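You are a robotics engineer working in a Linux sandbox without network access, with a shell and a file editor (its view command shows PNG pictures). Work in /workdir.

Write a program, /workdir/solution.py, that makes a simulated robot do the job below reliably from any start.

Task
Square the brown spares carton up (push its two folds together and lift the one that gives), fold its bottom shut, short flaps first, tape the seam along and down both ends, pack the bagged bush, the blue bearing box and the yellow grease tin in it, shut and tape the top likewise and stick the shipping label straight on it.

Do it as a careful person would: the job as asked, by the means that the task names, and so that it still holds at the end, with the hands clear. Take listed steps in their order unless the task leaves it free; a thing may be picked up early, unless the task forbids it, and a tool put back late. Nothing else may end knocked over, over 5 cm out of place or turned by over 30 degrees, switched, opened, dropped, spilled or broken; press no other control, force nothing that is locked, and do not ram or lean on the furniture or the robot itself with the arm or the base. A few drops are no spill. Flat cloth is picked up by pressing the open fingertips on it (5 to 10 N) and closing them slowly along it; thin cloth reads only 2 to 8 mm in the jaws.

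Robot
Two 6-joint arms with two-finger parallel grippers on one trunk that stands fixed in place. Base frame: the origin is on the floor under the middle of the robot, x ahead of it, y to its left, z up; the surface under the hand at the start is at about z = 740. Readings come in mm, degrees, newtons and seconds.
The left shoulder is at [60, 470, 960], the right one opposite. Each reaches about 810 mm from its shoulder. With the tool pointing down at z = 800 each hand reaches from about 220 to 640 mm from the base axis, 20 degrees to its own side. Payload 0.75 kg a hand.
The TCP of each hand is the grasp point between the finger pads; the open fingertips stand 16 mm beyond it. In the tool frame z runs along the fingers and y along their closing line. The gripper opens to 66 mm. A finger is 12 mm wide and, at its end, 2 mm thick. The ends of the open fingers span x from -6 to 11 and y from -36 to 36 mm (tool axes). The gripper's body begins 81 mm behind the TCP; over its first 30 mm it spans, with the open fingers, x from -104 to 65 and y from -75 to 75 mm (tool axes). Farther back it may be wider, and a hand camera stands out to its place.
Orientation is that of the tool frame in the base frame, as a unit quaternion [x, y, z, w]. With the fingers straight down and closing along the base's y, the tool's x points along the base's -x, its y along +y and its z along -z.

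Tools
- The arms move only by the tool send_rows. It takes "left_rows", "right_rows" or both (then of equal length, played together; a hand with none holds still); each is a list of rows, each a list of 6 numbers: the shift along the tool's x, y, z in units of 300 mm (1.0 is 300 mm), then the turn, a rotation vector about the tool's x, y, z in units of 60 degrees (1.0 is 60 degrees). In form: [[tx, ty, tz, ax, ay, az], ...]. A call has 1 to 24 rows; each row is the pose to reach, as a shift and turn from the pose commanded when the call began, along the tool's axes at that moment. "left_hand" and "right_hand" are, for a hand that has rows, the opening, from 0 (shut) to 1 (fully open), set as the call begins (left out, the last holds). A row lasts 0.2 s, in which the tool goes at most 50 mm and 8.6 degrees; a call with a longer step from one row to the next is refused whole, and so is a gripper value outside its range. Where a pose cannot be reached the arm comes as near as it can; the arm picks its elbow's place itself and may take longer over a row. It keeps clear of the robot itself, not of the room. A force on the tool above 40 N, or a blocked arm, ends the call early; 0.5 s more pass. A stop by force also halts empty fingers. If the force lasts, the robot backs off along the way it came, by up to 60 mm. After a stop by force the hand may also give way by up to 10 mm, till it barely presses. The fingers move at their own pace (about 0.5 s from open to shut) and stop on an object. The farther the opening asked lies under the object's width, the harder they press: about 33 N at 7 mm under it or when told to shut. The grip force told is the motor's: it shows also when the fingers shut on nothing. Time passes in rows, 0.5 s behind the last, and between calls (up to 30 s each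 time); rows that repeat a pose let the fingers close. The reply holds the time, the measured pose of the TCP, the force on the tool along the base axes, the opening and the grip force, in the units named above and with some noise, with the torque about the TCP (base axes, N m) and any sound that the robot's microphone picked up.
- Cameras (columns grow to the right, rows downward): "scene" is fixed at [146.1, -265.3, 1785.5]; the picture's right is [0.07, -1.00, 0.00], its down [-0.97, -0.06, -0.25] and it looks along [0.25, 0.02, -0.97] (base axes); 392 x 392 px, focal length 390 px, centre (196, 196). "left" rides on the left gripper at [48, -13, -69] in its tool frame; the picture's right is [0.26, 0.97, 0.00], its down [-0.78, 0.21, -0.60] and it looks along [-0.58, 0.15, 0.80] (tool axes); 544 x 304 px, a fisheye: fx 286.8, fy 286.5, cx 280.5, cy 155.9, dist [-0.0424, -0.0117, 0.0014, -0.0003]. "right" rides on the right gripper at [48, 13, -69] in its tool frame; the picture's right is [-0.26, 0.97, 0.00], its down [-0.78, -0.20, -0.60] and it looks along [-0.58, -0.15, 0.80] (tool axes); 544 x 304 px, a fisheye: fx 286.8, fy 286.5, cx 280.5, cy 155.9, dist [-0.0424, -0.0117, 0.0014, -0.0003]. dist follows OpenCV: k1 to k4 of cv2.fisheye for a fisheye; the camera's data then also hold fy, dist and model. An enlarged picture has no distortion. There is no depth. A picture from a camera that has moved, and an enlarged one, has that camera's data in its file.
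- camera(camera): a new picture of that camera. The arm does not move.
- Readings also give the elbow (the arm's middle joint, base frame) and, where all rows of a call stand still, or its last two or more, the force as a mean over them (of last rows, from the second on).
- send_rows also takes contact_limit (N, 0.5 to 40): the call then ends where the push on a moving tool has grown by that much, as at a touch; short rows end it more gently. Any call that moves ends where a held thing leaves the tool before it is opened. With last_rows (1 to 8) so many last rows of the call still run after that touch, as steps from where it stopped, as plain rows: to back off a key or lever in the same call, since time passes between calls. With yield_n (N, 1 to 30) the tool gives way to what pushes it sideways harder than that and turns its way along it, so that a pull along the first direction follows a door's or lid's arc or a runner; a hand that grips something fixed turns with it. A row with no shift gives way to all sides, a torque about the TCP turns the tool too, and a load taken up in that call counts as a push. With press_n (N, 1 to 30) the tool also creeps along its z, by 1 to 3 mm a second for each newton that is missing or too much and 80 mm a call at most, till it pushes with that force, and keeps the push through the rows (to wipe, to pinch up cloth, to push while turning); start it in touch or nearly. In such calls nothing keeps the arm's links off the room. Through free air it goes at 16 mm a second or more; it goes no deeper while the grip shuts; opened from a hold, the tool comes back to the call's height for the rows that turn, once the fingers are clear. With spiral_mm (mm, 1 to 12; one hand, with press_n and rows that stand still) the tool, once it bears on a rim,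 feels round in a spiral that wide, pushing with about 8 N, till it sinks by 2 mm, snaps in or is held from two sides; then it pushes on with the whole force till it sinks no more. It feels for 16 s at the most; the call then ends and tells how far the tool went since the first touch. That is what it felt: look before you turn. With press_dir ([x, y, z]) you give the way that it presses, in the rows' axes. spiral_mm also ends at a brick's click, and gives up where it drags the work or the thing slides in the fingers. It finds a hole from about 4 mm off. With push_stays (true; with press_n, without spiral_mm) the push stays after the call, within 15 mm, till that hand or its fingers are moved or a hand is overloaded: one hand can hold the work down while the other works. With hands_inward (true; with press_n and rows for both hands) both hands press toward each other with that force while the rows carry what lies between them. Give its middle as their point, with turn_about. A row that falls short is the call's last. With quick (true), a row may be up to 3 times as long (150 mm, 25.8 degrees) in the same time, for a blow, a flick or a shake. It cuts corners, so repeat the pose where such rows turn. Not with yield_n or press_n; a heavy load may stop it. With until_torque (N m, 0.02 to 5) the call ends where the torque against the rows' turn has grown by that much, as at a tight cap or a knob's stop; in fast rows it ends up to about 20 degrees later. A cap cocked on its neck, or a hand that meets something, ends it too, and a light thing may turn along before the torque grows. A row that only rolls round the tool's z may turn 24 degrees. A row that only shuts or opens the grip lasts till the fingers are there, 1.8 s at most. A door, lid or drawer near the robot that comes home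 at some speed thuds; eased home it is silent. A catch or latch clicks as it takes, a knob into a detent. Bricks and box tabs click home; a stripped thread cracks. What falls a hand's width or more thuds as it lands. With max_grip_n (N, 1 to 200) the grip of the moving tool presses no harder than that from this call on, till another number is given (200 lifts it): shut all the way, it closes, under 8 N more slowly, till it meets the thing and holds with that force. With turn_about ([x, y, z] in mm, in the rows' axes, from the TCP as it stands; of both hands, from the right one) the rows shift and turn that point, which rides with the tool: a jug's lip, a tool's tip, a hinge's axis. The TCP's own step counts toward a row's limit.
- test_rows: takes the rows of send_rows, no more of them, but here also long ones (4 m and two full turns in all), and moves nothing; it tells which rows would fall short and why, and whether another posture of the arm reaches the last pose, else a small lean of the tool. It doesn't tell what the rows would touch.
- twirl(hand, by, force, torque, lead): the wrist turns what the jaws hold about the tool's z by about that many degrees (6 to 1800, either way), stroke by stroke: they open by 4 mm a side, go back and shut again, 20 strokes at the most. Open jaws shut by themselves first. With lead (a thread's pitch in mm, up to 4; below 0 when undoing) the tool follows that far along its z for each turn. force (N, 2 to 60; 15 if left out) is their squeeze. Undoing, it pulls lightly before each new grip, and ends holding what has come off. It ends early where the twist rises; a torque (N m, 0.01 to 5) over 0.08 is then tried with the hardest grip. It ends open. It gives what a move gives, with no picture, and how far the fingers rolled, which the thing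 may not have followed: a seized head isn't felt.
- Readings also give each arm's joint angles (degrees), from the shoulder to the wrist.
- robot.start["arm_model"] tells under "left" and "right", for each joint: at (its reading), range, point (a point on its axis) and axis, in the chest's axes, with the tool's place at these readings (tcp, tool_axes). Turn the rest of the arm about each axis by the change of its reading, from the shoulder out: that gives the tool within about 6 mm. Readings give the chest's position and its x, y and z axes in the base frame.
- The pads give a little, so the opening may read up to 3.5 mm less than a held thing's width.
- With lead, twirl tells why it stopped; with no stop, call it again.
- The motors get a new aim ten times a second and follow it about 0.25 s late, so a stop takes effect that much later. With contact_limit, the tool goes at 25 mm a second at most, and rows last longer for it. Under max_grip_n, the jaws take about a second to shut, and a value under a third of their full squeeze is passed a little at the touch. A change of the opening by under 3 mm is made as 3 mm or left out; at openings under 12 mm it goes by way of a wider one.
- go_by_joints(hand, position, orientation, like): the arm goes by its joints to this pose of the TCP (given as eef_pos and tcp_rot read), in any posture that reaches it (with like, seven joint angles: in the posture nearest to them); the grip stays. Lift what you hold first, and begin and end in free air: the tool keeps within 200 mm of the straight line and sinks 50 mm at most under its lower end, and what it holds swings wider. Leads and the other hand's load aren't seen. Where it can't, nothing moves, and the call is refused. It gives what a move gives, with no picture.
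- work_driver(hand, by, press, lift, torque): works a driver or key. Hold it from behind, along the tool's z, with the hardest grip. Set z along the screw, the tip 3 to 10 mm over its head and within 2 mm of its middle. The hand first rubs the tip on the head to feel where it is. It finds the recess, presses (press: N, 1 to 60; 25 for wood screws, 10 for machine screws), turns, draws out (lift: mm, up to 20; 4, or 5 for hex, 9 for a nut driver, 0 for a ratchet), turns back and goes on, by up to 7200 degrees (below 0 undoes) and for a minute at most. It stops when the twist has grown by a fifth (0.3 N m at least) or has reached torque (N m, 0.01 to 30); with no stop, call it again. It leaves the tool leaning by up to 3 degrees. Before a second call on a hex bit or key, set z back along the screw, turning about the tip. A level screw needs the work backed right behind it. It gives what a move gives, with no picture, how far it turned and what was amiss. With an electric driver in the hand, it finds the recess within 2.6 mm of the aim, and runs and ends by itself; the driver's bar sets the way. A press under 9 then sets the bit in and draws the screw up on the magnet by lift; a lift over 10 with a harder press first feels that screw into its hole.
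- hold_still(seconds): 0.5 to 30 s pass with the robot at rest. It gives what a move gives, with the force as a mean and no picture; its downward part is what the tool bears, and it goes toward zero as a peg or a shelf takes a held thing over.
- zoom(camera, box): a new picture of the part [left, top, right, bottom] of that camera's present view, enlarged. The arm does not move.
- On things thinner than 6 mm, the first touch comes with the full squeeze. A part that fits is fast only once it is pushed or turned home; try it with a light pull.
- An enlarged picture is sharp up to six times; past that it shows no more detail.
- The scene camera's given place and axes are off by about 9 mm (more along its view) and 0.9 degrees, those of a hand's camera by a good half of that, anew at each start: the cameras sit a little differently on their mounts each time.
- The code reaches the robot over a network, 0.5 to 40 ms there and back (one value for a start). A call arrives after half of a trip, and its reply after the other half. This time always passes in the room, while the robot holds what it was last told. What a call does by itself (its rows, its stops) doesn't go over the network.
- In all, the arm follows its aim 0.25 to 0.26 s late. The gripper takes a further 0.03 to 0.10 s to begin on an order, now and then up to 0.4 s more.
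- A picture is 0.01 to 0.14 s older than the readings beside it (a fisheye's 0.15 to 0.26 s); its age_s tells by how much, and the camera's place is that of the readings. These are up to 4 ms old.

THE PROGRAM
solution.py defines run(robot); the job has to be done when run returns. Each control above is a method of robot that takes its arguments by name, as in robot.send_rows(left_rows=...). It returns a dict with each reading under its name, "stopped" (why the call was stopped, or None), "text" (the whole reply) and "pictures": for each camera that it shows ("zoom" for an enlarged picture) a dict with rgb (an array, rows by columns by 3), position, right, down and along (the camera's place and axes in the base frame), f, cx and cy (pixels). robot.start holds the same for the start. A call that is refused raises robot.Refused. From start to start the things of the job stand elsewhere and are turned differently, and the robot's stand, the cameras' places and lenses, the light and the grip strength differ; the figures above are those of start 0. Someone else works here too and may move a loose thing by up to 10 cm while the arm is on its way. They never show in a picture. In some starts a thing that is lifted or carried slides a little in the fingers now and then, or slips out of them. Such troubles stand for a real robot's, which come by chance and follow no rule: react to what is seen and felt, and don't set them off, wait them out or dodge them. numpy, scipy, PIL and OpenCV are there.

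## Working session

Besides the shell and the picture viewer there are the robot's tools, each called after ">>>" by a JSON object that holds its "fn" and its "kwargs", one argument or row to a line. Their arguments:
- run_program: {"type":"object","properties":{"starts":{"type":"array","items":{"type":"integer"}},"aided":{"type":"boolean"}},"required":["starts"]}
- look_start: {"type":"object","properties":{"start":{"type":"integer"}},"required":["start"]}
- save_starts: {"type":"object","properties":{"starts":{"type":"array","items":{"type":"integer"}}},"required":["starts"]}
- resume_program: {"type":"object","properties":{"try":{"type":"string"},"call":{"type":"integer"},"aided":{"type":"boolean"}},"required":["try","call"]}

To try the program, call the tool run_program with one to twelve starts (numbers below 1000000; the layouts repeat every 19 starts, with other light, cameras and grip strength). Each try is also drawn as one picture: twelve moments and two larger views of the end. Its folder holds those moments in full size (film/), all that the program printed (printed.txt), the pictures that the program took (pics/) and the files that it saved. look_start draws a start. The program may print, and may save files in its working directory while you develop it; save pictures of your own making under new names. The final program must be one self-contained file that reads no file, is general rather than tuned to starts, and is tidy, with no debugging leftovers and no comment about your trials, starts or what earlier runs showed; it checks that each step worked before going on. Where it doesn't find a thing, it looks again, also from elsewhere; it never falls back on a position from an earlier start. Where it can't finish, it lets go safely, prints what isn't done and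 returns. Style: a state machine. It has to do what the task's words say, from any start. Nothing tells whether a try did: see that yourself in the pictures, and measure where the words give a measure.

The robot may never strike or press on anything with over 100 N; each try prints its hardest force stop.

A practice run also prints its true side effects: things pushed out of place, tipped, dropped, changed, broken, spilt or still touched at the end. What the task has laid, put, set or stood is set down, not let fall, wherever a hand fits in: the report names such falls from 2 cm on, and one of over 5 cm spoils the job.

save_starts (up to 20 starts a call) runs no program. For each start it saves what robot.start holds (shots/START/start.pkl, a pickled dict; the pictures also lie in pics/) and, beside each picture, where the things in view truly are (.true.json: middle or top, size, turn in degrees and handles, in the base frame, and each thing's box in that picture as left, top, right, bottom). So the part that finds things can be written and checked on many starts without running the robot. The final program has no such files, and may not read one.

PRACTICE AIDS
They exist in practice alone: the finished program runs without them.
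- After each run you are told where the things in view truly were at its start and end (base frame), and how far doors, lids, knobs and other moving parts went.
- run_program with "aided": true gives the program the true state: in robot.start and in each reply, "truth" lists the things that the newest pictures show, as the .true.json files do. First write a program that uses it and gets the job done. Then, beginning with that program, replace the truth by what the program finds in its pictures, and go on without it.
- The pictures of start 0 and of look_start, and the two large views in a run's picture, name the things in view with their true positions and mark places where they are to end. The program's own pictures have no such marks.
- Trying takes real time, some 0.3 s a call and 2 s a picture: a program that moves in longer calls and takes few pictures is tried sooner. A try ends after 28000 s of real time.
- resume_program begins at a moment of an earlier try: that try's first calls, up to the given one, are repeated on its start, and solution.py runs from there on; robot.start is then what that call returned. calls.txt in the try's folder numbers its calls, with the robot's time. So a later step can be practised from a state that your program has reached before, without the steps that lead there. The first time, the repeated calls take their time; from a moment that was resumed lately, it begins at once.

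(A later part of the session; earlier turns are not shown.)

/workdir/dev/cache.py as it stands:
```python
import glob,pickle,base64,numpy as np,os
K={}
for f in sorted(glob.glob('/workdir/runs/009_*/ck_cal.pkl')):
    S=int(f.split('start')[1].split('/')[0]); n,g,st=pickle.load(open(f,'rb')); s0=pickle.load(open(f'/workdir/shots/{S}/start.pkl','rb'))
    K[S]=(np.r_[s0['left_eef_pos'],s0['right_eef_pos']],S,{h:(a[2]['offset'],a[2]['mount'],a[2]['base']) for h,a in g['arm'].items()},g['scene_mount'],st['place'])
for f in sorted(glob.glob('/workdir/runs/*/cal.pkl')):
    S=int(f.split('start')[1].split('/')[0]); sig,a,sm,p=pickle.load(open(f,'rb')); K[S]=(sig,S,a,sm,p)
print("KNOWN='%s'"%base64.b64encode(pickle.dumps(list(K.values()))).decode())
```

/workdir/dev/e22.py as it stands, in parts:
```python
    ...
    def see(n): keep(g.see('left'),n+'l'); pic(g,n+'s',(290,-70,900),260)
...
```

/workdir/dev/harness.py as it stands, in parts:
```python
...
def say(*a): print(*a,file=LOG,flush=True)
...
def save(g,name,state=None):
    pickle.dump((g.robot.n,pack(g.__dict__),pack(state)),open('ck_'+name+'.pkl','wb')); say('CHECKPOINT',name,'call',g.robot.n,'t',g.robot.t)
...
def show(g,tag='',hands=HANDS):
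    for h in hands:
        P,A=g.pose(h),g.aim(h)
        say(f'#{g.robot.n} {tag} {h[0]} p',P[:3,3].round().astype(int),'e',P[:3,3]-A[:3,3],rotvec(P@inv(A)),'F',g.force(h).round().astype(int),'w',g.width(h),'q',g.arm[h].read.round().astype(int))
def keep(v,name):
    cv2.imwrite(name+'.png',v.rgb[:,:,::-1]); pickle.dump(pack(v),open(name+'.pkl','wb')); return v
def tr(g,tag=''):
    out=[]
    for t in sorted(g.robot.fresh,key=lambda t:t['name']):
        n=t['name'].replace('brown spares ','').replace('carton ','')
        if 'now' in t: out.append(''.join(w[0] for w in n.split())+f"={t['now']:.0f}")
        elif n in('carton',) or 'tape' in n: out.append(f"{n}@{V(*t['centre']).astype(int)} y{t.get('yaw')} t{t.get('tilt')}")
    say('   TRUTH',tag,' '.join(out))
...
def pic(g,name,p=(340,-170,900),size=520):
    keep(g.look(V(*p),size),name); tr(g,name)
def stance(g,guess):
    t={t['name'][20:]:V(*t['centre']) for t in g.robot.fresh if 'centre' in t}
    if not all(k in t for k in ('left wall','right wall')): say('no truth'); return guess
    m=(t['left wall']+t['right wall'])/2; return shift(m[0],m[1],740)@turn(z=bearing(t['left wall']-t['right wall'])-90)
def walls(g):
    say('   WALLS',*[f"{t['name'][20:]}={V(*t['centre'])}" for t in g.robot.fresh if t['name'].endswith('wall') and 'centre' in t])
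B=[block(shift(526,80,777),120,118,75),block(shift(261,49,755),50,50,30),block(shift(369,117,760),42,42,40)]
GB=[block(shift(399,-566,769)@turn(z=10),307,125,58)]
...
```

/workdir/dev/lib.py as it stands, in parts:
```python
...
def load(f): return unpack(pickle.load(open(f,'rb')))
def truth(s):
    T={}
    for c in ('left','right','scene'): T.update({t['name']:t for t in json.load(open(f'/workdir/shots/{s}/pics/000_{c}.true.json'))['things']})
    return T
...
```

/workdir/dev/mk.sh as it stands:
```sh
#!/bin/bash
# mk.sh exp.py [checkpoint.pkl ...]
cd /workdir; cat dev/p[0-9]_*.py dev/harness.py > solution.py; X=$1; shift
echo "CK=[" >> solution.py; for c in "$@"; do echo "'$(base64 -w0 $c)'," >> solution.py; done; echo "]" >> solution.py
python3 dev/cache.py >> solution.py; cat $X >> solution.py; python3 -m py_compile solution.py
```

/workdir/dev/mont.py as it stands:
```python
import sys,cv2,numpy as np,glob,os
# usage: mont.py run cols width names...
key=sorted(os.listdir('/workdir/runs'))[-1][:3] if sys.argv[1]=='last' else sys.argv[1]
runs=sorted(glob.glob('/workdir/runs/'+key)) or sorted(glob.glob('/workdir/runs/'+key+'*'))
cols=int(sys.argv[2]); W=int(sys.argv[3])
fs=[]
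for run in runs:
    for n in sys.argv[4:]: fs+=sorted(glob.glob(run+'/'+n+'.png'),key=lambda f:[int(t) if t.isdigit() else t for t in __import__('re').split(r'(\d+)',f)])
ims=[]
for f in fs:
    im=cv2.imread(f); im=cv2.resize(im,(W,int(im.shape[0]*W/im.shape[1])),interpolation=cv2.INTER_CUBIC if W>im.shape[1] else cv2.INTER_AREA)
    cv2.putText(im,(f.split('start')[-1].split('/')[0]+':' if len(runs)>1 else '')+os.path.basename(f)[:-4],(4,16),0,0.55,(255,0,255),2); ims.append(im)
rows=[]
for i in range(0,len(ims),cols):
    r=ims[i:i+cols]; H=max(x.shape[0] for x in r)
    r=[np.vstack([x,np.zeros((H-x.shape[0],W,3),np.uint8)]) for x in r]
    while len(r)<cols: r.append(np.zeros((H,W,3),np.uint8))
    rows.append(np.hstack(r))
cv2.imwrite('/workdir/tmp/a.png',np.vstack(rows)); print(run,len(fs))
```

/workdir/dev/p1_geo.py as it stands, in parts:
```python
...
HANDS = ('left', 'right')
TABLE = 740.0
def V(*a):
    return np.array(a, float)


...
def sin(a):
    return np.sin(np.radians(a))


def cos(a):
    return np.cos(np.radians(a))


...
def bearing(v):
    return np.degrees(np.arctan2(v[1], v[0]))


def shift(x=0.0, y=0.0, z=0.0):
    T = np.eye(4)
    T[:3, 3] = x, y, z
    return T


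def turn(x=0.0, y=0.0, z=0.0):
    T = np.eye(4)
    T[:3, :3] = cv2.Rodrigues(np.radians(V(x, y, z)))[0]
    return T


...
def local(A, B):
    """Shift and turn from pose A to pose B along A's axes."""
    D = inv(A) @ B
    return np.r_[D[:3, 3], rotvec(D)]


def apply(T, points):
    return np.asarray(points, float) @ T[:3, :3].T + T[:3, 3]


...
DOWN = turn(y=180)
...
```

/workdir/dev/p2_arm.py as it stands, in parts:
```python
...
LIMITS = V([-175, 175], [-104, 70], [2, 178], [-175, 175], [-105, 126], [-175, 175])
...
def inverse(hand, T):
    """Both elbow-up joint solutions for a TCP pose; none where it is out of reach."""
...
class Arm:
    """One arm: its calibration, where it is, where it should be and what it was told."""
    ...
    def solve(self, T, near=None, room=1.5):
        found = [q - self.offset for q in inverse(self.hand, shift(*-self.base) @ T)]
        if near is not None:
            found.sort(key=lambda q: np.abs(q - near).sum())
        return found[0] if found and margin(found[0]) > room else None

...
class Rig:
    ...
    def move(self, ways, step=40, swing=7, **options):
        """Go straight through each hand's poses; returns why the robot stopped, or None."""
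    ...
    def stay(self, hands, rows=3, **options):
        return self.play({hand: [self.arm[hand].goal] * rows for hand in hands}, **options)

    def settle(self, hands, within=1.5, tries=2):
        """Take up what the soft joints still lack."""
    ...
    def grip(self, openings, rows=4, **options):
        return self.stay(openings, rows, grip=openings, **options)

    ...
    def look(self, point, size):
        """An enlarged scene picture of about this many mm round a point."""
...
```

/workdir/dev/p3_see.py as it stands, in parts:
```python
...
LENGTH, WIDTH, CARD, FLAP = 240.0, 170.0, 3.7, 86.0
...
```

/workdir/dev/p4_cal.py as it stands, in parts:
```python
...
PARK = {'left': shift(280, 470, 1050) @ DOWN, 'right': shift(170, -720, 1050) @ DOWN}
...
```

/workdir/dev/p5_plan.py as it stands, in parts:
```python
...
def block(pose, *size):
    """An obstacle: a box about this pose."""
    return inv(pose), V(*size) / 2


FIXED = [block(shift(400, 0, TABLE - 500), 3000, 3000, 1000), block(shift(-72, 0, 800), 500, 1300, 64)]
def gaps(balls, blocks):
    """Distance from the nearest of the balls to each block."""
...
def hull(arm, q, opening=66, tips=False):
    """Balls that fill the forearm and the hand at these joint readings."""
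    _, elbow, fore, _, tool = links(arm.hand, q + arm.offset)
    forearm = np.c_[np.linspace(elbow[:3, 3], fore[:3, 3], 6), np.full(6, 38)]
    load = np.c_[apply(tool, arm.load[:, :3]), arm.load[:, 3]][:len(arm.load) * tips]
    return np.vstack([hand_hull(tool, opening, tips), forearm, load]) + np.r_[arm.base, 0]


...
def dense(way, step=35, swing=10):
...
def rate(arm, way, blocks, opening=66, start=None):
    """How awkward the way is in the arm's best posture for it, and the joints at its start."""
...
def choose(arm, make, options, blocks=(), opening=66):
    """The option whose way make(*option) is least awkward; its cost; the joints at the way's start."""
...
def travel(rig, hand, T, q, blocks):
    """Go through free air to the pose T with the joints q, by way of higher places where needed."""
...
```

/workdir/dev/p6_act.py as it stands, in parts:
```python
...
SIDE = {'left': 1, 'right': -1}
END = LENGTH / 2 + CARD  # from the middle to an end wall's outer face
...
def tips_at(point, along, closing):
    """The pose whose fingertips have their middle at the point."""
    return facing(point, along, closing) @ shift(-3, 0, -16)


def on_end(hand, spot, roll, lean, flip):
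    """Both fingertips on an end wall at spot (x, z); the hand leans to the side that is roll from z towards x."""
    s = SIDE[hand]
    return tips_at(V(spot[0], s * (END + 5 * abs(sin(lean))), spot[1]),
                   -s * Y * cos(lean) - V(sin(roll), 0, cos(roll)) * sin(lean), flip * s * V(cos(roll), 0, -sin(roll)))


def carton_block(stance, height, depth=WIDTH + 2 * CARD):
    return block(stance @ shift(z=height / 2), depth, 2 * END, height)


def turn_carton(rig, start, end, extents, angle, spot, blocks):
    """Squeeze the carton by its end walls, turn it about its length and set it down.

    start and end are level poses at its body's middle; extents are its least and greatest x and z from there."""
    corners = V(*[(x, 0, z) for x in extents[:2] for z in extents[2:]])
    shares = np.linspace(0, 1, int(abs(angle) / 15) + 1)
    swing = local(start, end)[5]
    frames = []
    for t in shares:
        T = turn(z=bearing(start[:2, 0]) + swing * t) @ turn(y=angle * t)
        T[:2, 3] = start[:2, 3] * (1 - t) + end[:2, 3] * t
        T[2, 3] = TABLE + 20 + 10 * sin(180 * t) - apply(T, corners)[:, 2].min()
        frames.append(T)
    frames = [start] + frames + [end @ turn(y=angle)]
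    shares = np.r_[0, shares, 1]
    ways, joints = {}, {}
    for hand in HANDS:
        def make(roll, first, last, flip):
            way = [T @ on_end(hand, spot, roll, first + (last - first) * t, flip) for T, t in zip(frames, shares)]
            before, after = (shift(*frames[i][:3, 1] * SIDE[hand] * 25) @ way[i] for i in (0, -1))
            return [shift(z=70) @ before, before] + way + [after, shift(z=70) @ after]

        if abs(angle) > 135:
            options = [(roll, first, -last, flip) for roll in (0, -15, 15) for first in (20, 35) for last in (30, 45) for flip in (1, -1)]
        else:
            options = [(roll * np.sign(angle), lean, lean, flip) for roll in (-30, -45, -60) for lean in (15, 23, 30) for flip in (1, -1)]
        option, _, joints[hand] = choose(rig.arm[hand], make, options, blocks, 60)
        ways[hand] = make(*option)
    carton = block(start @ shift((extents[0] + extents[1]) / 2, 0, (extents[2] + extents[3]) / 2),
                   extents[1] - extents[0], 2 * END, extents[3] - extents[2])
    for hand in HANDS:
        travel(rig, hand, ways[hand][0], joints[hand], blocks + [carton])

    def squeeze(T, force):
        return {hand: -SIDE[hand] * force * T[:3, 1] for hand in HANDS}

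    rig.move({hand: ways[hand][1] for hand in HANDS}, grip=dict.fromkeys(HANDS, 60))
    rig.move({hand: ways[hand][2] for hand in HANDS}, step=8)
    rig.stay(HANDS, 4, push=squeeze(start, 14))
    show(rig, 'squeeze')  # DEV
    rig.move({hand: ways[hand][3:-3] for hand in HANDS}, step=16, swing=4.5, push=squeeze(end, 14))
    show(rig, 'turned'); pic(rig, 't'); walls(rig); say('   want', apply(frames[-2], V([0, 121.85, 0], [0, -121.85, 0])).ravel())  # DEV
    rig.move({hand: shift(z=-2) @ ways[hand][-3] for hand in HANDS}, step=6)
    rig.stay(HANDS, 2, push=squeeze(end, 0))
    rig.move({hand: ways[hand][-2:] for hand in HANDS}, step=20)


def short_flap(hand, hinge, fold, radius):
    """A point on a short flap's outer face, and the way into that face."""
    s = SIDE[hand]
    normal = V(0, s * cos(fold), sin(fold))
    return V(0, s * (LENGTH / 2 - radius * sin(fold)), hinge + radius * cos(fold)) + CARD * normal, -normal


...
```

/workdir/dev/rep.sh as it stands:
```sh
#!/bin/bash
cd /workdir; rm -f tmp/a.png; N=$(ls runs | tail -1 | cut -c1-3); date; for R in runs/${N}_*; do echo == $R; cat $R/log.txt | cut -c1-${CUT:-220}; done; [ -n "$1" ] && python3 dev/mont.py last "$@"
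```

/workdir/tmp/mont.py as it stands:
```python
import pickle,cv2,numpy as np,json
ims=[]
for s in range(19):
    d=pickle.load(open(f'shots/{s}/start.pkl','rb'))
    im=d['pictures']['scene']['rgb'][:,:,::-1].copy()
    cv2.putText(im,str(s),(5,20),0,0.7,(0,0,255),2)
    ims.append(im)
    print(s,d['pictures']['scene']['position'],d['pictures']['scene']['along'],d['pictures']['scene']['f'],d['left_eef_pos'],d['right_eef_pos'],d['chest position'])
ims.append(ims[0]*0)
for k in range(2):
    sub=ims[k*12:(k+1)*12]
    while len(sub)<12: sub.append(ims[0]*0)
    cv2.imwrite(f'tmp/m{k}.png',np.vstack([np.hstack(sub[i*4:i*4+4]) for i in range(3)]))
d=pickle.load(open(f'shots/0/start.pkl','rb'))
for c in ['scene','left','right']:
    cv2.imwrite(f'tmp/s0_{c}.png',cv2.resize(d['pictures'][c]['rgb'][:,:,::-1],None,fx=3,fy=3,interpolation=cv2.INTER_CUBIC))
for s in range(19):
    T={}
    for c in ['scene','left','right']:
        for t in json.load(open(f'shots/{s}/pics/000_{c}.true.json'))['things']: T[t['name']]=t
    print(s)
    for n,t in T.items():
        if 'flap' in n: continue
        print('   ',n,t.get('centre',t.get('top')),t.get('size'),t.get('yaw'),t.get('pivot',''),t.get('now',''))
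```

View /workdir/tmp/a.png

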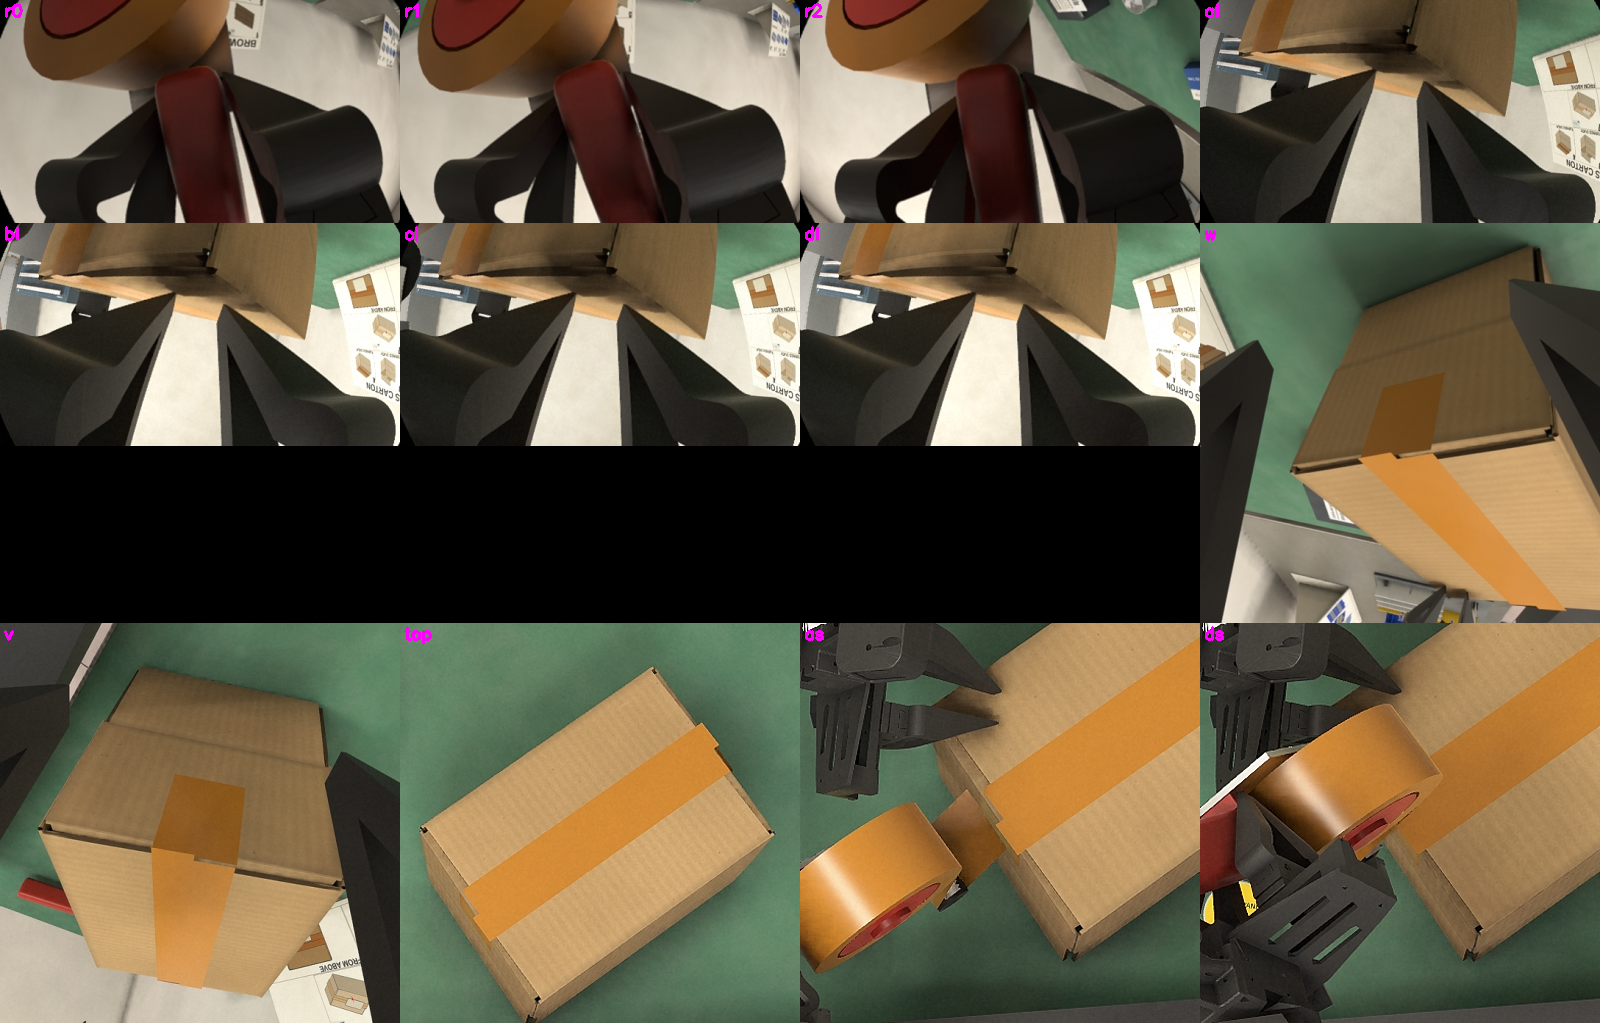

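```bash
cd /workdir; python3 - <<'E'
import json
T=json.load(open('shots/13/pics/000_scene.true.json'))
print([k for k in T]); 
for t in T['things']:
    if 'flap' not in t['name'] and 'wall' not in t['name']: print(t)
s=open('dev/harness.py').read()
s=s.replace("""    keep(g.look(V(*p),size),name); tr(g,name)""","""    v=g.look(V(*p),size); v.truth=g.robot.fresh; keep(v,name); tr(g,name)""")
open('dev/harness.py','w').write(s)
E
cat > dev/p7_pack.py <<'E'


# ---------------------------------------------------------------- the things to pack
# A thing's pose lies under its middle.

ITEMS = {'blue bearing box': (52, 22), 'yellow grease tin': (50, 30), 'bagged bush': (42, 40)}  # width, height
BERTHS = {'blue bearing box': (-22, 32), 'yellow grease tin': (-24, -32), 'bagged bush': (32, -2)}  # clear of the short flaps' sweep


def item_block(name, pose):
    width, height = ITEMS[name]
    return block(pose @ shift(z=height / 2), width, width, height)


def open_carton(stance, height):
    """The walls with their upright flaps, as obstacles."""
    middle = stance @ shift(z=height / 2)
    return [block(middle @ shift(*side * V(x, y)), *size, height) for side in (1, -1)
            for x, y, size in (((WIDTH + CARD) / 2, 0, (CARD, LENGTH)), (0, (LENGTH + CARD) / 2, (WIDTH, CARD)))]


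def item_grip(name, heading, lean):
    height = ITEMS[name][1]
    tips = height / 3
    return turn(z=heading) @ shift(z=(height + tips) / 2) @ turn(y=-lean) @ DOWN @ shift(-3, 0, (height - tips) / 2 - 16)


def plan_carry(arm, name, source, target, depth, blocks):
    """The least awkward ways down to a thing and down to its new place, and the joints at their starts."""
    square = name == 'blue bearing box'
    best = np.inf, None
    for lean in (12, 22) if depth else (0, 15, 30):
        picks = [source @ item_grip(name, heading, lean) for heading in range(0, 360, 90 if square else 45)]
        picks = [[shift(z=90) @ T, T] for T in picks]
        puts = [target @ item_grip(name, heading, lean) for heading in range(0, 360, 20 if depth else 45)]
        puts = [[shift(z=depth + 60) @ T, T] for T in puts]
        pick, put = (min(((*rate(arm, way, blocks), way) for way in ways), key=lambda entry: entry[0]) for ways in (picks, puts))
        if pick[0] + put[0] < best[0]:
            best = pick[0] + put[0], (pick[1:], put[1:])
    say('CARRY', arm.hand, name, round(min(best[0], 999)), *[w[0].round() for w in best[1] or []])  # DEV
    return best
E
cat > dev/e23.py <<'E'
def carry(g,h,name,src,dst,depth,B,extra=[]):
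    cost,ways=plan_carry(g.arm[h],name,src,dst,depth,B)
    if not ways: return False
    (q,pick),(p,put)=ways; w=ITEMS[name][0]
    travel(g,h,pick[0],q,B+extra); g.grip({h:66},2); g.settle([h]); v=g.see(h); v.truth=g.robot.fresh; keep(v,'h_'+name[:3]+h[0])
    g.move({h:[shift(z=30)@pick[1]]},step=25); g.move({h:pick[1]},step=10); show(g,'at',[h])
    g.grip({h:0},5); g.move({h:pick[0]},step=20); show(g,'up',[h]); v=g.see(h); v.truth=g.robot.fresh; keep(v,'i_'+name[:3]+h[0])
    g.arm[h].load=V([0,0,10,38]); travel(g,h,put[0],p,B+extra); g.arm[h].load=Arm.load
    g.move({h:shift(z=25)@put[1]},step=20); show(g,'near',[h]); g.move({h:shift(z=-2)@put[1]},step=6); show(g,'down',[h]); pic(g,'p_'+name[:3]+h[0],put[1][:3,3],400)
    g.grip({h:w+10},3); g.move({h:[shift(z=30)@put[1],put[0]]},step=20)
    return True
def main(g,st):
    S=st['S']; pic(g,'a'); S=stance(g,S); Bf=B[:1]
    things={'blue bearing box':shift(284,238,740)@turn(z=-159),'yellow grease tin':shift(261,49,740),'bagged bush':shift(369,117,740)}
    S2=shift(350,-185,740)@turn(z=26)
    turn_carton(g,S@shift(z=136.8),S2@shift(z=54.5),(-88.7,88.7,-136.8,54.5),180,(0,-30),B+GB)
    for h in HANDS: travel(g,h,PARK[h],g.arm[h].solve(PARK[h],V(0,0,90,0,90,0)),B+GB+[carton_block(S2,191)])
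    pic(g,'b'); S=stance(g,S2); walls(g); say(S[:3,3],bearing(S[:2,0])); save(g,'flipped',dict(st,S=S))
    packed=[]
    for name in ('yellow grease tin','blue bearing box','bagged bush'):
        others=Bf+GB+[item_block(n,p) for n,p in things.items() if n!=name]+open_carton(S,191)
        dst=S@shift(*BERTHS[name],6); C=[carton_block(S,191)]
        if not carry(g,'right',name,things[name],dst,191,others,C):
            spot=shift(300,40,740)
            carry(g,'left',name,things[name],spot,0,others,C); travel(g,'left',PARK['left'],g.arm['left'].solve(PARK['left'],V(0,0,90,0,90,0)),others+C)
            pic(g,'r_'+name[:3],spot[:3,3],300); t=g.robot.truth.get(name,dict(centre=spot[:3,3],yaw=0)); say(t)
            carry(g,'right',name,shift(*t['centre'][:2],740)@turn(z=t['yaw']),dst,191,others,C)
        things[name]=dst
        travel(g,'right',PARK['right'],g.arm['right'].solve(PARK['right'],V(0,0,90,0,90,0)),others+C)
        pic(g,'c_'+name[:3]); S=stance(g,S); say('  ',[(n[:4],apply(inv(S),g.robot.truth[n]['centre']),g.robot.truth[n].get('tilt')) for n in things if n in g.robot.truth],S[:3,3],bearing(S[:2,0]))
    save(g,'packed',dict(st,S=S))
E
dev/mk.sh dev/e23.py runs/050_start13/ck_taped.pkl; sed -i "s/^def stance(g,guess):/def stance(g,guess):/" dev/harness.py; time python3 dev/dry.py 13 | tail -20
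```

```text
['time_s', 'things']
{'name': 'brown spares carton', 'centre': [370.0, -145.0, 742.0], 'size': [240.0, 101.0, 4.0], 'yaw': -90.0, 'tilt': 0, 'foot_top_z': [740.0, 743.0]}
{'name': 'bagged bush', 'centre': [369.0, 117.0, 760.0], 'size': [42.0, 42.0, 40.0], 'yaw': 138.0, 'tilt': 0, 'foot_top_z': [740.0, 780.0], 'box': [107, 198, 125, 217]}
{'name': 'brown spares carton inside', 'top': [325.0, -145.0, 828.0], 'size': [228.0, 158.0], 'yaw': -90.0}
{'name': 'blue bearing box', 'centre': [284.0, 238.0, 751.0], 'size': [52.0, 52.0, 22.0], 'yaw': -159.0, 'tilt': 0, 'foot_top_z': [740.0, 762.0], 'box': [56, 231, 84, 258]}
{'name': 'yellow grease tin', 'centre': [261.0, 49.0, 755.0], 'size': [50.0, 50.0, 30.0], 'yaw': -103.0, 'tilt': 0, 'foot_top_z': [740.0, 770.0], 'box': [134, 237, 155, 258]}
{'name': 'shipping label', 'centre': [500.0, 80.0, 815.0], 'size': [76.0, 114.0, 0.0], 'yaw': -90.0, 'tilt': 0, 'foot_top_z': [814.0, 816.0], 'box': [109, 129, 142, 173]}
{'name': 'label feeder', 'centre': [526.0, 80.0, 777.0], 'size': [120.0, 118.0, 75.0], 'yaw': -90.0, 'tilt': 0, 'foot_top_z': [740.0, 815.0], 'box': [101, 119, 152, 170]}
EXC
resumed 0.0
no truth
Traceback (most recent call last):
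  File "solution.py", line 1143, in run
  File "solution.py", line 1220, in main
  File "solution.py", line 814, in turn_carton
  File "solution.py", line 709, in choose
x.Trouble: the left arm finds no clear way to do it

t 0 calls 1
real	0m0.878s
user	0m0.884s
sys	0m0.086s
```

```bash
cd /workdir; cat >> dev/lib.py <<'E'
def why(arm,way,blocks,opening=66):
    way=dense(way); out=[]
    for first in inverse(arm.hand,way[0]):
        path=[first]
        for i,T in enumerate(way):
            q=arm.solve(T,path[-1],-90)
            if q is None: out.append('reach@%d/%d'%(i,len(way))); break
            path.append(q)
        else:
            path=np.array(path[1:]); G=np.array([gaps(hull(arm,q,opening),FIXED+blocks) for q in path]); i,j=np.unravel_index(G.argmin(),G.shape)
            m=np.minimum(path-LIMITS[:,0],LIMITS[:,1]-path); a,b=np.unravel_index(m.argmin(),m.shape)
            out.append('room %.0f(b%d@%d/%d) jolt %.0f marg %.0f(q%d@%d) q5 %.0f q3 %.0f'%(G.min(),j,i,len(way),np.abs(np.diff(path,axis=0)).max(),m.min(),b+1,a,np.abs(path[:,4]).min(),path[:,2].min()))
    return ' | '.join(out) or 'reach@0'
E
cat > dev/t10.py <<'E'
exec(open('/workdir/dev/lib.py').read())
B=[block(shift(526,80,777),120,118,75)]
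def ways(start,end,extents,angle,spot,hand,roll,first,last,flip):
    corners = V(*[(x, 0, z) for x in extents[:2] for z in extents[2:]])
    shares = np.linspace(0, 1, int(abs(angle) / 15) + 1); swing = local(start, end)[5]; frames = []
    for t in shares:
        T = turn(z=bearing(start[:2, 0]) + swing * t) @ turn(y=angle * t)
        T[:2, 3] = start[:2, 3] * (1 - t) + end[:2, 3] * t
        T[2, 3] = TABLE + 20 + 10 * sin(180 * t) - apply(T, corners)[:, 2].min()
        frames.append(T)
    frames = [start] + frames + [end @ turn(y=angle)]; shares = np.r_[0, shares, 1]
    way = [T @ on_end(hand, spot, roll, first + (last - first) * t, flip) for T, t in zip(frames, shares)]
    before, after = (shift(*frames[i][:3, 1] * SIDE[hand] * 25) @ way[i] for i in (0, -1))
    return [shift(z=70) @ before, before] + way + [after, shift(z=70) @ after]
S=shift(355,-177,740)@turn(z=31); S2=shift(350,-185,740)@turn(z=26)
for h in HANDS:
  for ang in (180,-180):
    for flip in (1,-1):
        for first,last in ((20,30),(35,30)):
            print(h,ang,flip,first,last,why(Arm(h),ways(S@shift(z=136.8),S2@shift(z=54.5),(-88.7,88.7,-136.8,54.5),ang,(0,-30),h,0,first,-last,flip),B,60))
for h in HANDS:
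  for ang in (90,-90):
    for flip in (1,-1):
      for roll in (-45,):
        print(h,'q1',ang,flip,why(Arm(h),ways(S@shift(z=136.8),S2@shift(z=88.7),(-88.7,88.7,-136.8,54.5),ang,(0,0),h,roll*np.sign(ang),25,25,flip),B,60))
        print(h,'q2',ang,flip,why(Arm(h),ways(S2@shift(z=88.7),S2@shift(z=54.5),(-136.8,136.8,-88.7,88.7),ang,(-30*np.sign(ang),0),h,roll*np.sign(ang),28,28,flip),B,60))
E
python3 dev/t10.py
```

```text
left 180 1 20 30 room -13(b1@19/33) jolt 349 marg -4(q6@5) q5 16 q3 108 | room -13(b1@19/33) jolt 18 marg -0(q6@30) q5 16 q3 108
left 180 1 35 30 room -11(b1@17/34) jolt 158 marg -0(q6@31) q5 10 q3 105 | room -11(b1@17/34) jolt 36 marg -0(q6@31) q5 10 q3 105
left 180 -1 20 30 room -14(b1@2/34) jolt 19 marg 0(q6@30) q5 15 q3 107 | room -14(b1@2/34) jolt 349 marg -4(q6@5) q5 15 q3 107
left 180 -1 35 30 room -11(b1@16/34) jolt 160 marg 12(q6@6) q5 10 q3 106 | room -11(b1@16/34) jolt 356 marg -5(q4@6) q5 10 q3 106
left -180 1 20 30 room -0(b1@16/34) jolt 356 marg -5(q4@15) q5 16 q3 108 | room -0(b1@16/34) jolt 341 marg -0(q6@30) q5 16 q3 108
left -180 1 35 30 room -2(b1@18/35) jolt 355 marg -4(q4@19) q5 10 q3 105 | room -2(b1@18/35) jolt 342 marg -0(q6@31) q5 10 q3 105
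left -180 -1 20 30 room -14(b1@2/33) jolt 356 marg -4(q4@15) q5 15 q3 107 | room -14(b1@2/33) jolt 19 marg 5(q6@2) q5 15 q3 107
left -180 -1 35 30 room 5(b1@16/33) jolt 355 marg -3(q4@18) q5 10 q3 106 | room 5(b1@16/33) jolt 25 marg 22(q6@2) q5 10 q3 106
right 180 1 20 30 room 42(b0@16/33) jolt 9 marg 16(q5@11) q5 82 q3 87 | room 42(b0@16/33) jolt 351 marg -5(q5@11) q5 82 q3 87
right 180 1 35 30 room 42(b0@17/34) jolt 9 marg 13(q5@13) q5 82 q3 85 | room 42(b0@17/34) jolt 351 marg -8(q5@13) q5 82 q3 85
right 180 -1 20 30 room 42(b0@17/35) jolt 351 marg -1(q6@25) q5 82 q3 87 | room 42(b0@17/35) jolt 9 marg -5(q5@12) q5 82 q3 87
right 180 -1 35 30 room 42(b0@16/34) jolt 351 marg -2(q6@24) q5 82 q3 86 | room 42(b0@16/34) jolt 9 marg -8(q5@12) q5 82 q3 86
right -180 1 20 30 room 42(b0@16/34) jolt 353 marg -1(q6@9) q5 82 q3 77 | room 42(b0@16/34) jolt 9 marg -9(q5@18) q5 82 q3 77
right -180 1 35 30 room 42(b0@17/35) jolt 352 marg -1(q6@10) q5 82 q3 81 | room 42(b0@17/35) jolt 9 marg -6(q5@21) q5 82 q3 81
right -180 -1 20 30 room 42(b0@17/35) jolt 9 marg 12(q2@17) q5 82 q3 75 | room 42(b0@17/35) jolt 353 marg -9(q5@19) q5 82 q3 75
right -180 -1 35 30 room 42(b0@16/34) jolt 9 marg 15(q5@20) q5 82 q3 80 | room 42(b0@16/34) jolt 352 marg -6(q5@20) q5 82 q3 80
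left q1 90 1 room 19(b1@3/22) jolt 160 marg 16(q6@11) q5 17 q3 105 | room 19(b1@3/22) jolt 25 marg 30(q2@18) q5 17 q3 105
left q2 90 1 room -25(b1@2/23) jolt 139 marg 28(q2@3) q5 6 q3 102 | room -25(b1@3/23) jolt 46 marg 28(q2@3) q5 6 q3 102
left q1 90 -1 room -3(b1@19/22) jolt 164 marg 1(q4@12) q5 18 q3 106 | room -3(b1@19/22) jolt 337 marg -2(q6@12) q5 18 q3 106
left q2 90 -1 room -29(b1@4/25) jolt 144 marg -1(q4@12) q5 7 q3 103 | room -29(b1@4/25) jolt 319 marg -0(q6@12) q5 7 q3 103
left q1 -90 1 room -26(b1@18/22) jolt 165 marg -1(q4@8) q5 16 q3 106 | room -26(b1@18/22) jolt 21 marg 29(q2@17) q5 16 q3 106
left q2 -90 1 room -28(b1@21/25) jolt 145 marg 25(q4@10) q5 7 q3 104 | room -28(b1@21/25) jolt 45 marg 29(q2@20) q5 7 q3 104
left q1 -90 -1 room -24(b1@18/21) jolt 166 marg -5(q6@9) q5 17 q3 106 | room -24(b1@18/21) jolt 341 marg -5(q6@9) q5 17 q3 106
left q2 -90 -1 room -26(b1@21/25) jolt 149 marg -0(q6@11) q5 8 q3 105 | room -26(b1@21/25) jolt 149 marg 0(q4@11) q5 8 q3 105
right q1 90 1 room 63(b0@18/23) jolt 350 marg -5(q6@0) q5 85 q3 78 | room 63(b0@18/23) jolt 10 marg -7(q5@22) q5 85 q3 78
right q2 90 1 room 60(b0@20/24) jolt 347 marg -0(q6@7) q5 77 q3 77 | room 60(b0@20/24) jolt 13 marg -7(q5@23) q5 77 q3 77
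right q1 90 -1 room 53(b0@18/23) jolt 10 marg 14(q5@22) q5 86 q3 79 | room 53(b0@18/23) jolt 350 marg -7(q5@22) q5 86 q3 79
right q2 90 -1 room 55(b0@19/23) jolt 13 marg 14(q5@22) q5 77 q3 78 | room 55(b0@19/23) jolt 347 marg -7(q5@22) q5 77 q3 78
right q1 -90 1 room 63(b0@17/22) jolt 348 marg 0(q6@15) q5 80 q3 68 | room 63(b0@17/22) jolt 12 marg -16(q5@0) q5 80 q3 68
right q2 -90 1 room 60(b0@21/24) jolt 348 marg 0(q6@16) q5 77 q3 67 | room 60(b0@21/24) jolt 12 marg -10(q5@0) q5 77 q3 67
right q1 -90 -1 room 53(b0@17/21) jolt 12 marg 5(q5@0) q5 81 q3 69 | room 53(b0@17/21) jolt 348 marg -16(q5@0) q5 81 q3 69
right q2 -90 -1 room 55(b0@21/24) jolt 12 marg 11(q5@0) q5 77 q3 68 | room 55(b0@21/24) jolt 348 marg -10(q5@0) q5 77 q3 68
```

```bash
cd /workdir; python3 - <<'E'
s=open('dev/p6_act.py').read()
a=s.index("def on_end("); b=s.index("def carton_block")
s=s[:a]+s[b:]
a=s.index("def turn_carton("); b=s.index("def short_flap(")
s=s[:a]+'''def turn_carton(rig, start, end, extents, angle, spot, blocks):
    """Squeeze the carton by its end walls, turn it about its length and set it down.

    The right hand's two fingertips turn it; the left hand's shut fingers are its bearing.
    start and end are level poses at its body's middle; extents are its least and greatest x and z from there."""
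    corners = V(*[(x, 0, z) for x in extents[:2] for z in extents[2:]])
    shares = np.linspace(0, 1, int(abs(angle) / 15) + 1)
    swing = local(start, end)[5]
    frames = []
    for t in shares:
        T = turn(z=bearing(start[:2, 0]) + swing * t) @ turn(y=angle * t)
        T[:2, 3] = start[:2, 3] * (1 - t) + end[:2, 3] * t
        T[2, 3] = TABLE + 20 + 10 * sin(180 * t) - apply(T, corners)[:, 2].min()
        frames.append(T)
    frames = [start] + frames + [end @ turn(y=angle)]
    shares = np.r_[0, shares, 1]

    def whole(hand, way):
        before, after = (shift(*frames[i][:3, 1] * SIDE[hand] * 25) @ way[i] for i in (0, -1))
        return [shift(z=70) @ before, before] + way + [after, shift(z=70) @ after]

    def bearing_way(lean, aside, flip):
        hand = turn(z=bearing(start[:2, 0]) + swing / 2 + aside) @ tips_at((0, 0, -4), V(0, -cos(lean), -sin(lean)), flip * X)
        return whole('left', [shift(*apply(T, V(spot[0], END + 5 * sin(lean), spot[1]))) @ hand for T in frames])

    def turning_way(roll, first, last, flip):
        leans = first + (last - first) * shares
        return whole('right', [T @ tips_at(V(spot[0], -END - 5 * abs(sin(lean)), spot[1]),
                                           Y * cos(lean) - V(sin(roll), 0, cos(roll)) * sin(lean), flip * V(cos(roll), 0, -sin(roll)))
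                               for T, lean in zip(frames, leans)])

    if abs(angle) > 135:
        turnings = [(roll, first, -last, flip) for roll in (0, -15, 15) for first, last in ((15, 25), (25, 30)) for flip in (1, -1)]
    else:
        turnings = [(roll * np.sign(angle), lean, lean, flip) for roll in (-30, -45, -60) for lean in (15, 23, 30) for flip in (1, -1)]
    bearings = [(lean, aside, flip) for lean in (22, 30) for aside in (0, -15) for flip in (1, -1)]
    openings = {'left': 0, 'right': 60}
    carton = block(start @ shift((extents[0] + extents[1]) / 2, 0, (extents[2] + extents[3]) / 2),
                   extents[1] - extents[0], 2 * END, extents[3] - extents[2])
    ways, joints = {}, {}
    for hand, make, options in (('left', bearing_way, bearings), ('right', turning_way, turnings)):
        option, _, joints[hand] = choose(rig.arm[hand], make, options, blocks, openings[hand])
        ways[hand] = make(*option)
    for hand in HANDS:
        travel(rig, hand, ways[hand][0], joints[hand], blocks + [carton])

    def squeeze(T, force):
        return {hand: -SIDE[hand] * force * T[:3, 1] for hand in HANDS}

    rig.move({hand: ways[hand][1] for hand in HANDS}, grip=openings)
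    rig.move({hand: ways[hand][2] for hand in HANDS}, step=8)
    rig.stay(HANDS, 4, push=squeeze(start, 14))
    show(rig, 'squeeze')  # DEV
    rig.move({hand: ways[hand][3:-3] for hand in HANDS}, step=16, swing=4.5, push=squeeze(end, 14))
    show(rig, 'turned'); pic(rig, 't'); walls(rig); say('   want', apply(frames[-2], V([0, 121.85, 0], [0, -121.85, 0])).ravel())  # DEV
    rig.move({hand: shift(z=-2) @ ways[hand][-3] for hand in HANDS}, step=6)
    rig.stay(HANDS, 2, push=squeeze(end, 0))
    rig.move({hand: ways[hand][-2:] for hand in HANDS}, step=20)


'''+s[b:]
open('dev/p6_act.py','w').write(s)
E
dev/mk.sh dev/e23.py runs/050_start13/ck_taped.pkl; time python3 dev/dry.py 13 | tail -30
```

```text
resumed 0.0
no truth
CHOSE left [ 22. -15.   1.] 16 [ 63.  21. 116. -29. -30.  20.]
CHOSE right [-15.  25. -30.  -1.] 91 [  -2.   32.   94.   54.   94. -149.]
no truth
[ 350. -185.  740.] 25.999999999999996
CHECKPOINT flipped call 196 t 28.9
CARRY right yellow grease tin 74 [ 62.  43.  66.  22.  65. -82.] [ 45.  17.  77.  -9. 105. 159.]
no truth
CARRY right blue bearing box 999
CARRY left blue bearing box 28 [ 47.   8. 123.  -0.  47. -23.] [61. 37. 81. -0. 60. 61.]
{'name': 'blue bearing box', 'centre': [284.0, 238.0, 751.0], 'size': [52.0, 52.0, 22.0], 'yaw': -159.0, 'tilt': 0, 'foot_top_z': [740.0, 762.0], 'box': [56, 231, 84, 258
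CARRY right blue bearing box 999
no truth
CARRY right bagged bush 999
CARRY left bagged bush 23 [ 50.  22. 101.  -2.  40.   6.] [63. 29. 95. -7. 39. 22.]
{'name': 'bagged bush', 'centre': [369.0, 117.0, 760.0], 'size': [42.0, 42.0, 40.0], 'yaw': 138.0, 'tilt': 0, 'foot_top_z': [740.0, 780.0], 'box': [107, 198, 125, 217]}
CARRY right bagged bush 999
no truth
CHECKPOINT packed call 256 t 103.89999999999999
t 104 calls 76
real	0m1.710s
user	0m1.852s
sys	0m0.044s
```

>>> {"fn": "resume_program", "kwargs": {
  "try": "050_start13",
  "call": 180,
  "aided": true
}}

```text
start 13: the program ran to its end; ended at 424 s after 110 calls; force stops 0; side effects: none; picture: runs/051_start13/film.png
truly, at the start (base frame, mm): brown spares carton middle [370.0, -145.0, 742.0], turned -90.0 degrees; bagged bush middle [369.0, 117.0, 760.0], turned 138.0 degrees; brown spares carton inside top [325.0, -145.0, 828.0], turned -90.0 degrees; blue bearing box middle [284.0, 238.0, 751.0], turned -159.0 degrees; yellow grease tin middle [261.0, 49.0, 755.0], turned -103.0 degrees; shipping label middle [500.0, 80.0, 815.0], turned -90.0 degrees; label feeder middle [526.0, 80.0, 777.0], turned -90.0 degrees; brown spares carton left bottom flap middle [280.0, -110.0, 749.0], turned to 0.0 degrees (shut 90.0, open 0.0); brown spares carton left wall middle [370.0, -110.0, 749.0], turned to 2.0 degrees (shut 90.0, open 0.0); brown spares carton front bottom flap middle [276.0, -145.0, 742.0], turned to 0.0 degrees (shut 90.0, open 0.0); brown spares carton left top flap middle [460.0, -110.0, 749.0], turned to 0.0 degrees (shut 90.0, open 0.0); brown spares carton back bottom flap middle [276.0, -315.0, 752.0], turned to 0.0 degrees (shut 90.0, open 0.0); brown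 spares carton back wall middle [370.0, -315.0, 752.0], turned to 178.0 degrees (shut 90.0, open 0.0); brown spares carton front top flap middle [464.0, -145.0, 742.0], turned to 0.0 degrees (shut 90.0, open 0.0); brown spares carton back top flap middle [464.0, -315.0, 752.0], turned to 0.0 degrees (shut 90.0, open 0.0)
truly, at the end (base frame, mm): brown spares carton middle [436.0, -148.0, 792.0], turned -65.0 degrees; bagged bush middle [393.0, -169.0, 772.0], turned 116.0 degrees; brown spares carton inside top [357.0, -184.0, 748.0], turned -65.0 degrees; blue bearing box middle [328.0, -170.0, 757.0], turned 54.0 degrees; yellow grease tin middle [342.0, -230.0, 762.0], turned 7.0 degrees; shipping label middle [500.0, 80.0, 815.0], turned -90.0 degrees; red tape gun middle [405.0, -566.0, 769.0], turned 10.0 degrees
truly, parts that move: brown spares carton left bottom flap turns from 90 (shut) to 0 (open) degrees: 0 at the start, 0 to 90 on the way, 89.7 at the end; brown spares carton left wall turns from 90 (shut) to 0 (open) degrees: 2 at the start, 2 to 87.8 on the way, 87.7 at the end; brown spares carton front bottom flap turns from 90 (shut) to 0 (open) degrees: 0 at the start, 0 to 90.3 on the way, 90 at the end; brown spares carton left top flap turns from 90 (shut) to 0 (open) degrees: 0 at the start, 0 to 0 on the way, -0 at the end; brown spares carton back bottom flap turns from 90 (shut) to 0 (open) degrees: 0 at the start, 0 to 90.3 on the way, 90 at the end; brown spares carton back wall turns from 90 (shut) to 0 (open) degrees: 178 at the start, 92.3 to 178 on the way, 92.3 at the end; brown spares carton front top flap turns from 90 (shut) to 0 (open) degrees: 0 at the start, -1 to 1.3 on the way, 0.1 at the end; brown spares carton back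 top flap turns from 90 (shut) to 0 (open) degrees: 0 at the start, -1.3 to 0 on the way, -1.3 at the end
```

```bash
cd /workdir; CUT=200 dev/rep.sh 4 400 t b 'p_*' 'c_*' 'h_*'
```

```text
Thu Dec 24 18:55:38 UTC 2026
== runs/051_start13
resumed 0.4
   TRUTH a carton@[ 278 -218  876] y-59.0 t90 red tape gun@[ 405 -566  769] y10.0 t0
no truth
CHOSE left [ 22. -15.   1.] 16 [ 63.  21. 116. -29. -30.  20.]
CHOSE right [-15.  25. -30.  -1.] 91 [  -2.   32.   94.   54.   94. -149.]
#186 squeeze l p [284 -60 856] e [-3.1 -3.8  4.1] [-0.1 -0.3 -0.5] F [-9 15  2] w 0.0 q [ 63  34 110 -24 -36  14]
#186 squeeze r p [ 425 -299  855] e [-0.2 -1.7 -1.4] [-0.2  0.5 -0.9] F [ 11 -12  -2] w 60.2 q [   0   39   98   56   86 -157]
#189 turned l p [304 -56 857] e [11.9  3.1  7.3] [-0.6 -0.2  1.1] F [-6 17  3] w 0.0 q [ 61  35 109 -25 -36  15]
#189 turned r p [ 413 -314  855] e [ 2.  -0.9  5. ] [ 1.   0.2 -1. ] F [  4 -11   9] w 59.6 q [ -2  33 108  58  78  21]
   TRUTH t carton@[ 443 -147  868] y-67.0 t116 bbf=90 bw=92 fbf=90 ftf=1 lbf=90 ltf=-0 lw=88 rbf=90 rtf=-0 rw=88
   WALLS left wall=[324. -68. 833.] right wall=[ 420. -292.  825.] back wall=[ 301. -212.  790.]
   want [ 296.6  -75.5  814.5  403.4 -294.5  814.5]
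   TRUTH b carton@[ 436 -148  792] y-65.0 t90 red tape gun@[ 405 -566  769] y10.0 t0
no truth
   WALLS
[ 350. -185.  740.] 25.999999999999996
CHECKPOINT flipped call 196 t 295.2
CARRY right yellow grease tin 74 [ 62.  43.  66.  22.  65. -82.] [ 45.  17.  77.  -9. 105. 159.]
#203 at r p [261  48 767] e [ 0.5 -1.2  0.4] [-0.3 -0.1 -0.1] F [0 0 1] w 65.8 q [ 62  51  69  24  55 -86]
#205 up r p [262  49 853] e [ 0.9 -0.9 -4. ] [-0.9  0.2  0.1] F [ 0  0 -3] w 46.5 q [ 62  44  66  22  66 -81]
#209 near r p [ 340 -226  798] e [-2.3 -0.9  0.5] [0.1 0.5 0.1] F [1 2 1] w 46.5 q [ 45  33  98  -9  69 164]
#210 down r p [ 340 -226  773] e [-2.  -1.2  2.6] [-0.1  0.3 -0.2] F [-4  0 11] w 46.5 q [ 45  36  98  -9  66 164]
   TRUTH p_yelr carton@[ 436 -148  792] y-65.0 t90 bbf=90 btf=-1 bw=92 fbf=90 ftf=1 lbf=90 ltf=-0 lw=88 rbf=90 rtf=-0 rw=88
   TRUTH c_yel carton@[ 436 -148  792] y-65.0 t90 red tape gun@[ 405 -566  769] y10.0 t0
no truth
   [('blue', array([126.1, 409.1,  11. ]), 0), ('yell', array([-26.5, -36. ,  21. ]), 7), ('bagg', array([149.5, 263.1,  20. ]), 0)] [ 350. -185.  740.] 25.999999999999996
CARRY right blue bearing box 999
CARRY left blue bearing box 28 [ 47.   8. 123.  -0.  47. -23.] [61. 37. 81. -0. 60. 61.]
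#222 at l p [284 236 763] e [-0.6  1.2 -0.7] [ 0.3 -0.1  0.4] F [0 0 1] w 65.5 q [ 47  22 126  -1  30 -22]
#224 up l p [286 236 853] e [ 1.   1.1 -0.3] [ 0.2 -0.1  0.3] F [ 0  0 -3] w 51.2 q [ 47   8 123  -1  47 -22]
#227 near l p [304  41 790] e [0.5 1.  1.4] [ 0.  -0.1  0.1] F [0 0 0] w 51.2 q [61 40 82 -1 55 61]
#228 down l p [303  40 763] e [ 0.5 -0.1  2.1] [-0.  -0.2 -0. ] F [0 0 0] w 51.2 q [61 43 82 -1 52 61]
   TRUTH p_blul carton@[ 436 -148  792] y-65.0 t90 bbf=90 btf=-1 bw=92 fbf=90 ftf=1 lbf=90 ltf=-0 lw=88 rbf=90 rw=88
   TRUTH r_blu carton@[ 436 -148  792] y-65.0 t90 red tape gun@[ 405 -566  769] y10.0 t0
{'name': 'blue bearing box', 'centre': [304.0, 39.0, 751.0], 'size': [52.0, 52.0, 22.0], 'yaw': -90.0, 'tilt': 0, 'foot_top_z': [740.0, 762.0]}
CARRY right blue bearing box 81 [ 72.  44.  64. -24.  65.  81.] [  39.   11.   86.   20.   88. -107.]
#241 at r p [302  39 765] e [-1.5 -0.   1.5] [-0.2  0.   0.1] F [0 0 1] w 65.5 q [ 72  52  67 -26  56  86]
#243 up r p [301  39 849] e [-2.9 -0.5 -4.6] [-0.5  0.2  0.3] F [ 0  1 -2] w 51.2 q [ 72  44  65 -24  65  81]
#247 near r p [ 316 -165  796] e [-0.9  1.6  1. ] [ 0.1  0.1 -0.6] F [0 1 8] w 51.5 q [  40   30  105   26   54 -123]
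#248 down r p [ 320 -167  773] e [ 3.9 -0.6  5.7] [ 0.5 -0.2 -0.9] F [ 0 -1 13] w 51.5 q [  39   33  105   27   51 -125]
   TRUTH p_blur carton@[ 436 -148  792] y-65.0 t90 bbf=90 btf=-1 bw=92 fbf=90 ftf=1 lbf=90 ltf=-0 lw=88 rbf=90 rtf=-0 rw=88
   TRUTH c_blu carton@[ 436 -148  792] y-65.0 t90 red tape gun@[ 405 -566  769] y10.0 t0
no truth
   [('blue', array([-13.6,  22.2,  17. ]), 5), ('yell', array([-26.9, -36.9,  22. ]), 4), ('bagg', array([149.5, 263.1,  20. ]), 0)] [ 350. -185.  740.] 25.999999999999996
CARRY right bagged bush 999
CARRY left bagged bush 23 [ 50.  22. 101.  -2.  40.   6.] [63. 29. 95. -7. 39. 22.]
#259 at l p [370 118 769] e [-0.2  2.4 -0.8] [ 0.4  0.3 -0.2] F [-1  0  1] w 66.1 q [ 50  33 104  -3  27   6]
#261 up l p [370 118 856] e [-0.6  2.3 -4.4] [ 0.5  0.3 -0.1] F [ 0  1 -4] w 41.2 q [ 50  22 101  -2  40   5]
#264 near l p [301  38 793] e [-0.7 -0.4 -2.1] [0.3 0.  0. ] F [ 0  0 -1] w 41.2 q [63 34 96 -8 34 24]
#265 down l p [301  39 769] e [-0.8  0.2  1.2] [ 0.2 -0.1 -0.1] F [0 1 3] w 41.2 q [63 36 97 -9 31 24]
   TRUTH p_bagl carton@[ 436 -148  792] y-65.0 t90 bbf=90 btf=-1 bw=92 fbf=90 ftf=1 lbf=90 ltf=-0 lw=88 rbf=90 red tape gun@[ 405 -566  769] y10.0 t0
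   TRUTH r_bag carton@[ 436 -148  792] y-65.0 t90 red tape gun@[ 405 -566  769] y10.0 t0
{'name': 'bagged bush', 'centre': [302.0, 41.0, 760.0], 'size': [42.0, 42.0, 40.0], 'yaw': 138.0, 'tilt': 0, 'foot_top_z': [740.0, 780.0]}
CARRY right bagged bush 91 [ 72.  43.  65. -23.  64.  77.] [ 52.   9.  88. -22.  74.  70.]
#278 at r p [304  40 771] e [ 0.1 -1.4  0.5] [-0.5 -0.2 -0.2] F [ 0 -1  1] w 66.1 q [ 72  52  67 -26  55  83]
#280 up r p [301  38 856] e [-3.  -2.7 -4.6] [-0.8  0.4  0.4] F [ 0  0 -4] w 40.9 q [ 72  43  65 -23  64  77]
#284 near r p [ 383 -174  806] e [ 1.5 -0.7  4.5] [ 0.   0.1 -0.3] F [2 0 4] w 41.2 q [ 52  27 108 -32  40  90]
#285 down r p [ 394 -169  799] e [12.8  4.1 24.8] [ 2.3 -2.7 -1.1] F [-1 -5 27] w 40.9 q [ 51  28 108 -37  36  95]
   TRUTH p_bagr carton@[ 436 -148  792] y-65.0 t90 bbf=90 btf=-1 bw=92 fbf=90 ftf=-0 lbf=90 ltf=-0 lw=88 rbf=90 rtf=-0 rw=88
   TRUTH c_bag carton@[ 436 -148  792] y-65.0 t90 red tape gun@[ 405 -566  769] y10.0 t0
no truth
   [('blue', array([-13.2,  23.1,  17. ]), 5), ('yell', array([-26.9, -36.9,  22. ]), 5), ('bagg', array([45.7, -4.5, 32. ]), 36)] [ 350. -185.  740.] 25.999999999999996
CHECKPOINT packed call 290 t 423.7
/workdir/runs/051_start13 15
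```

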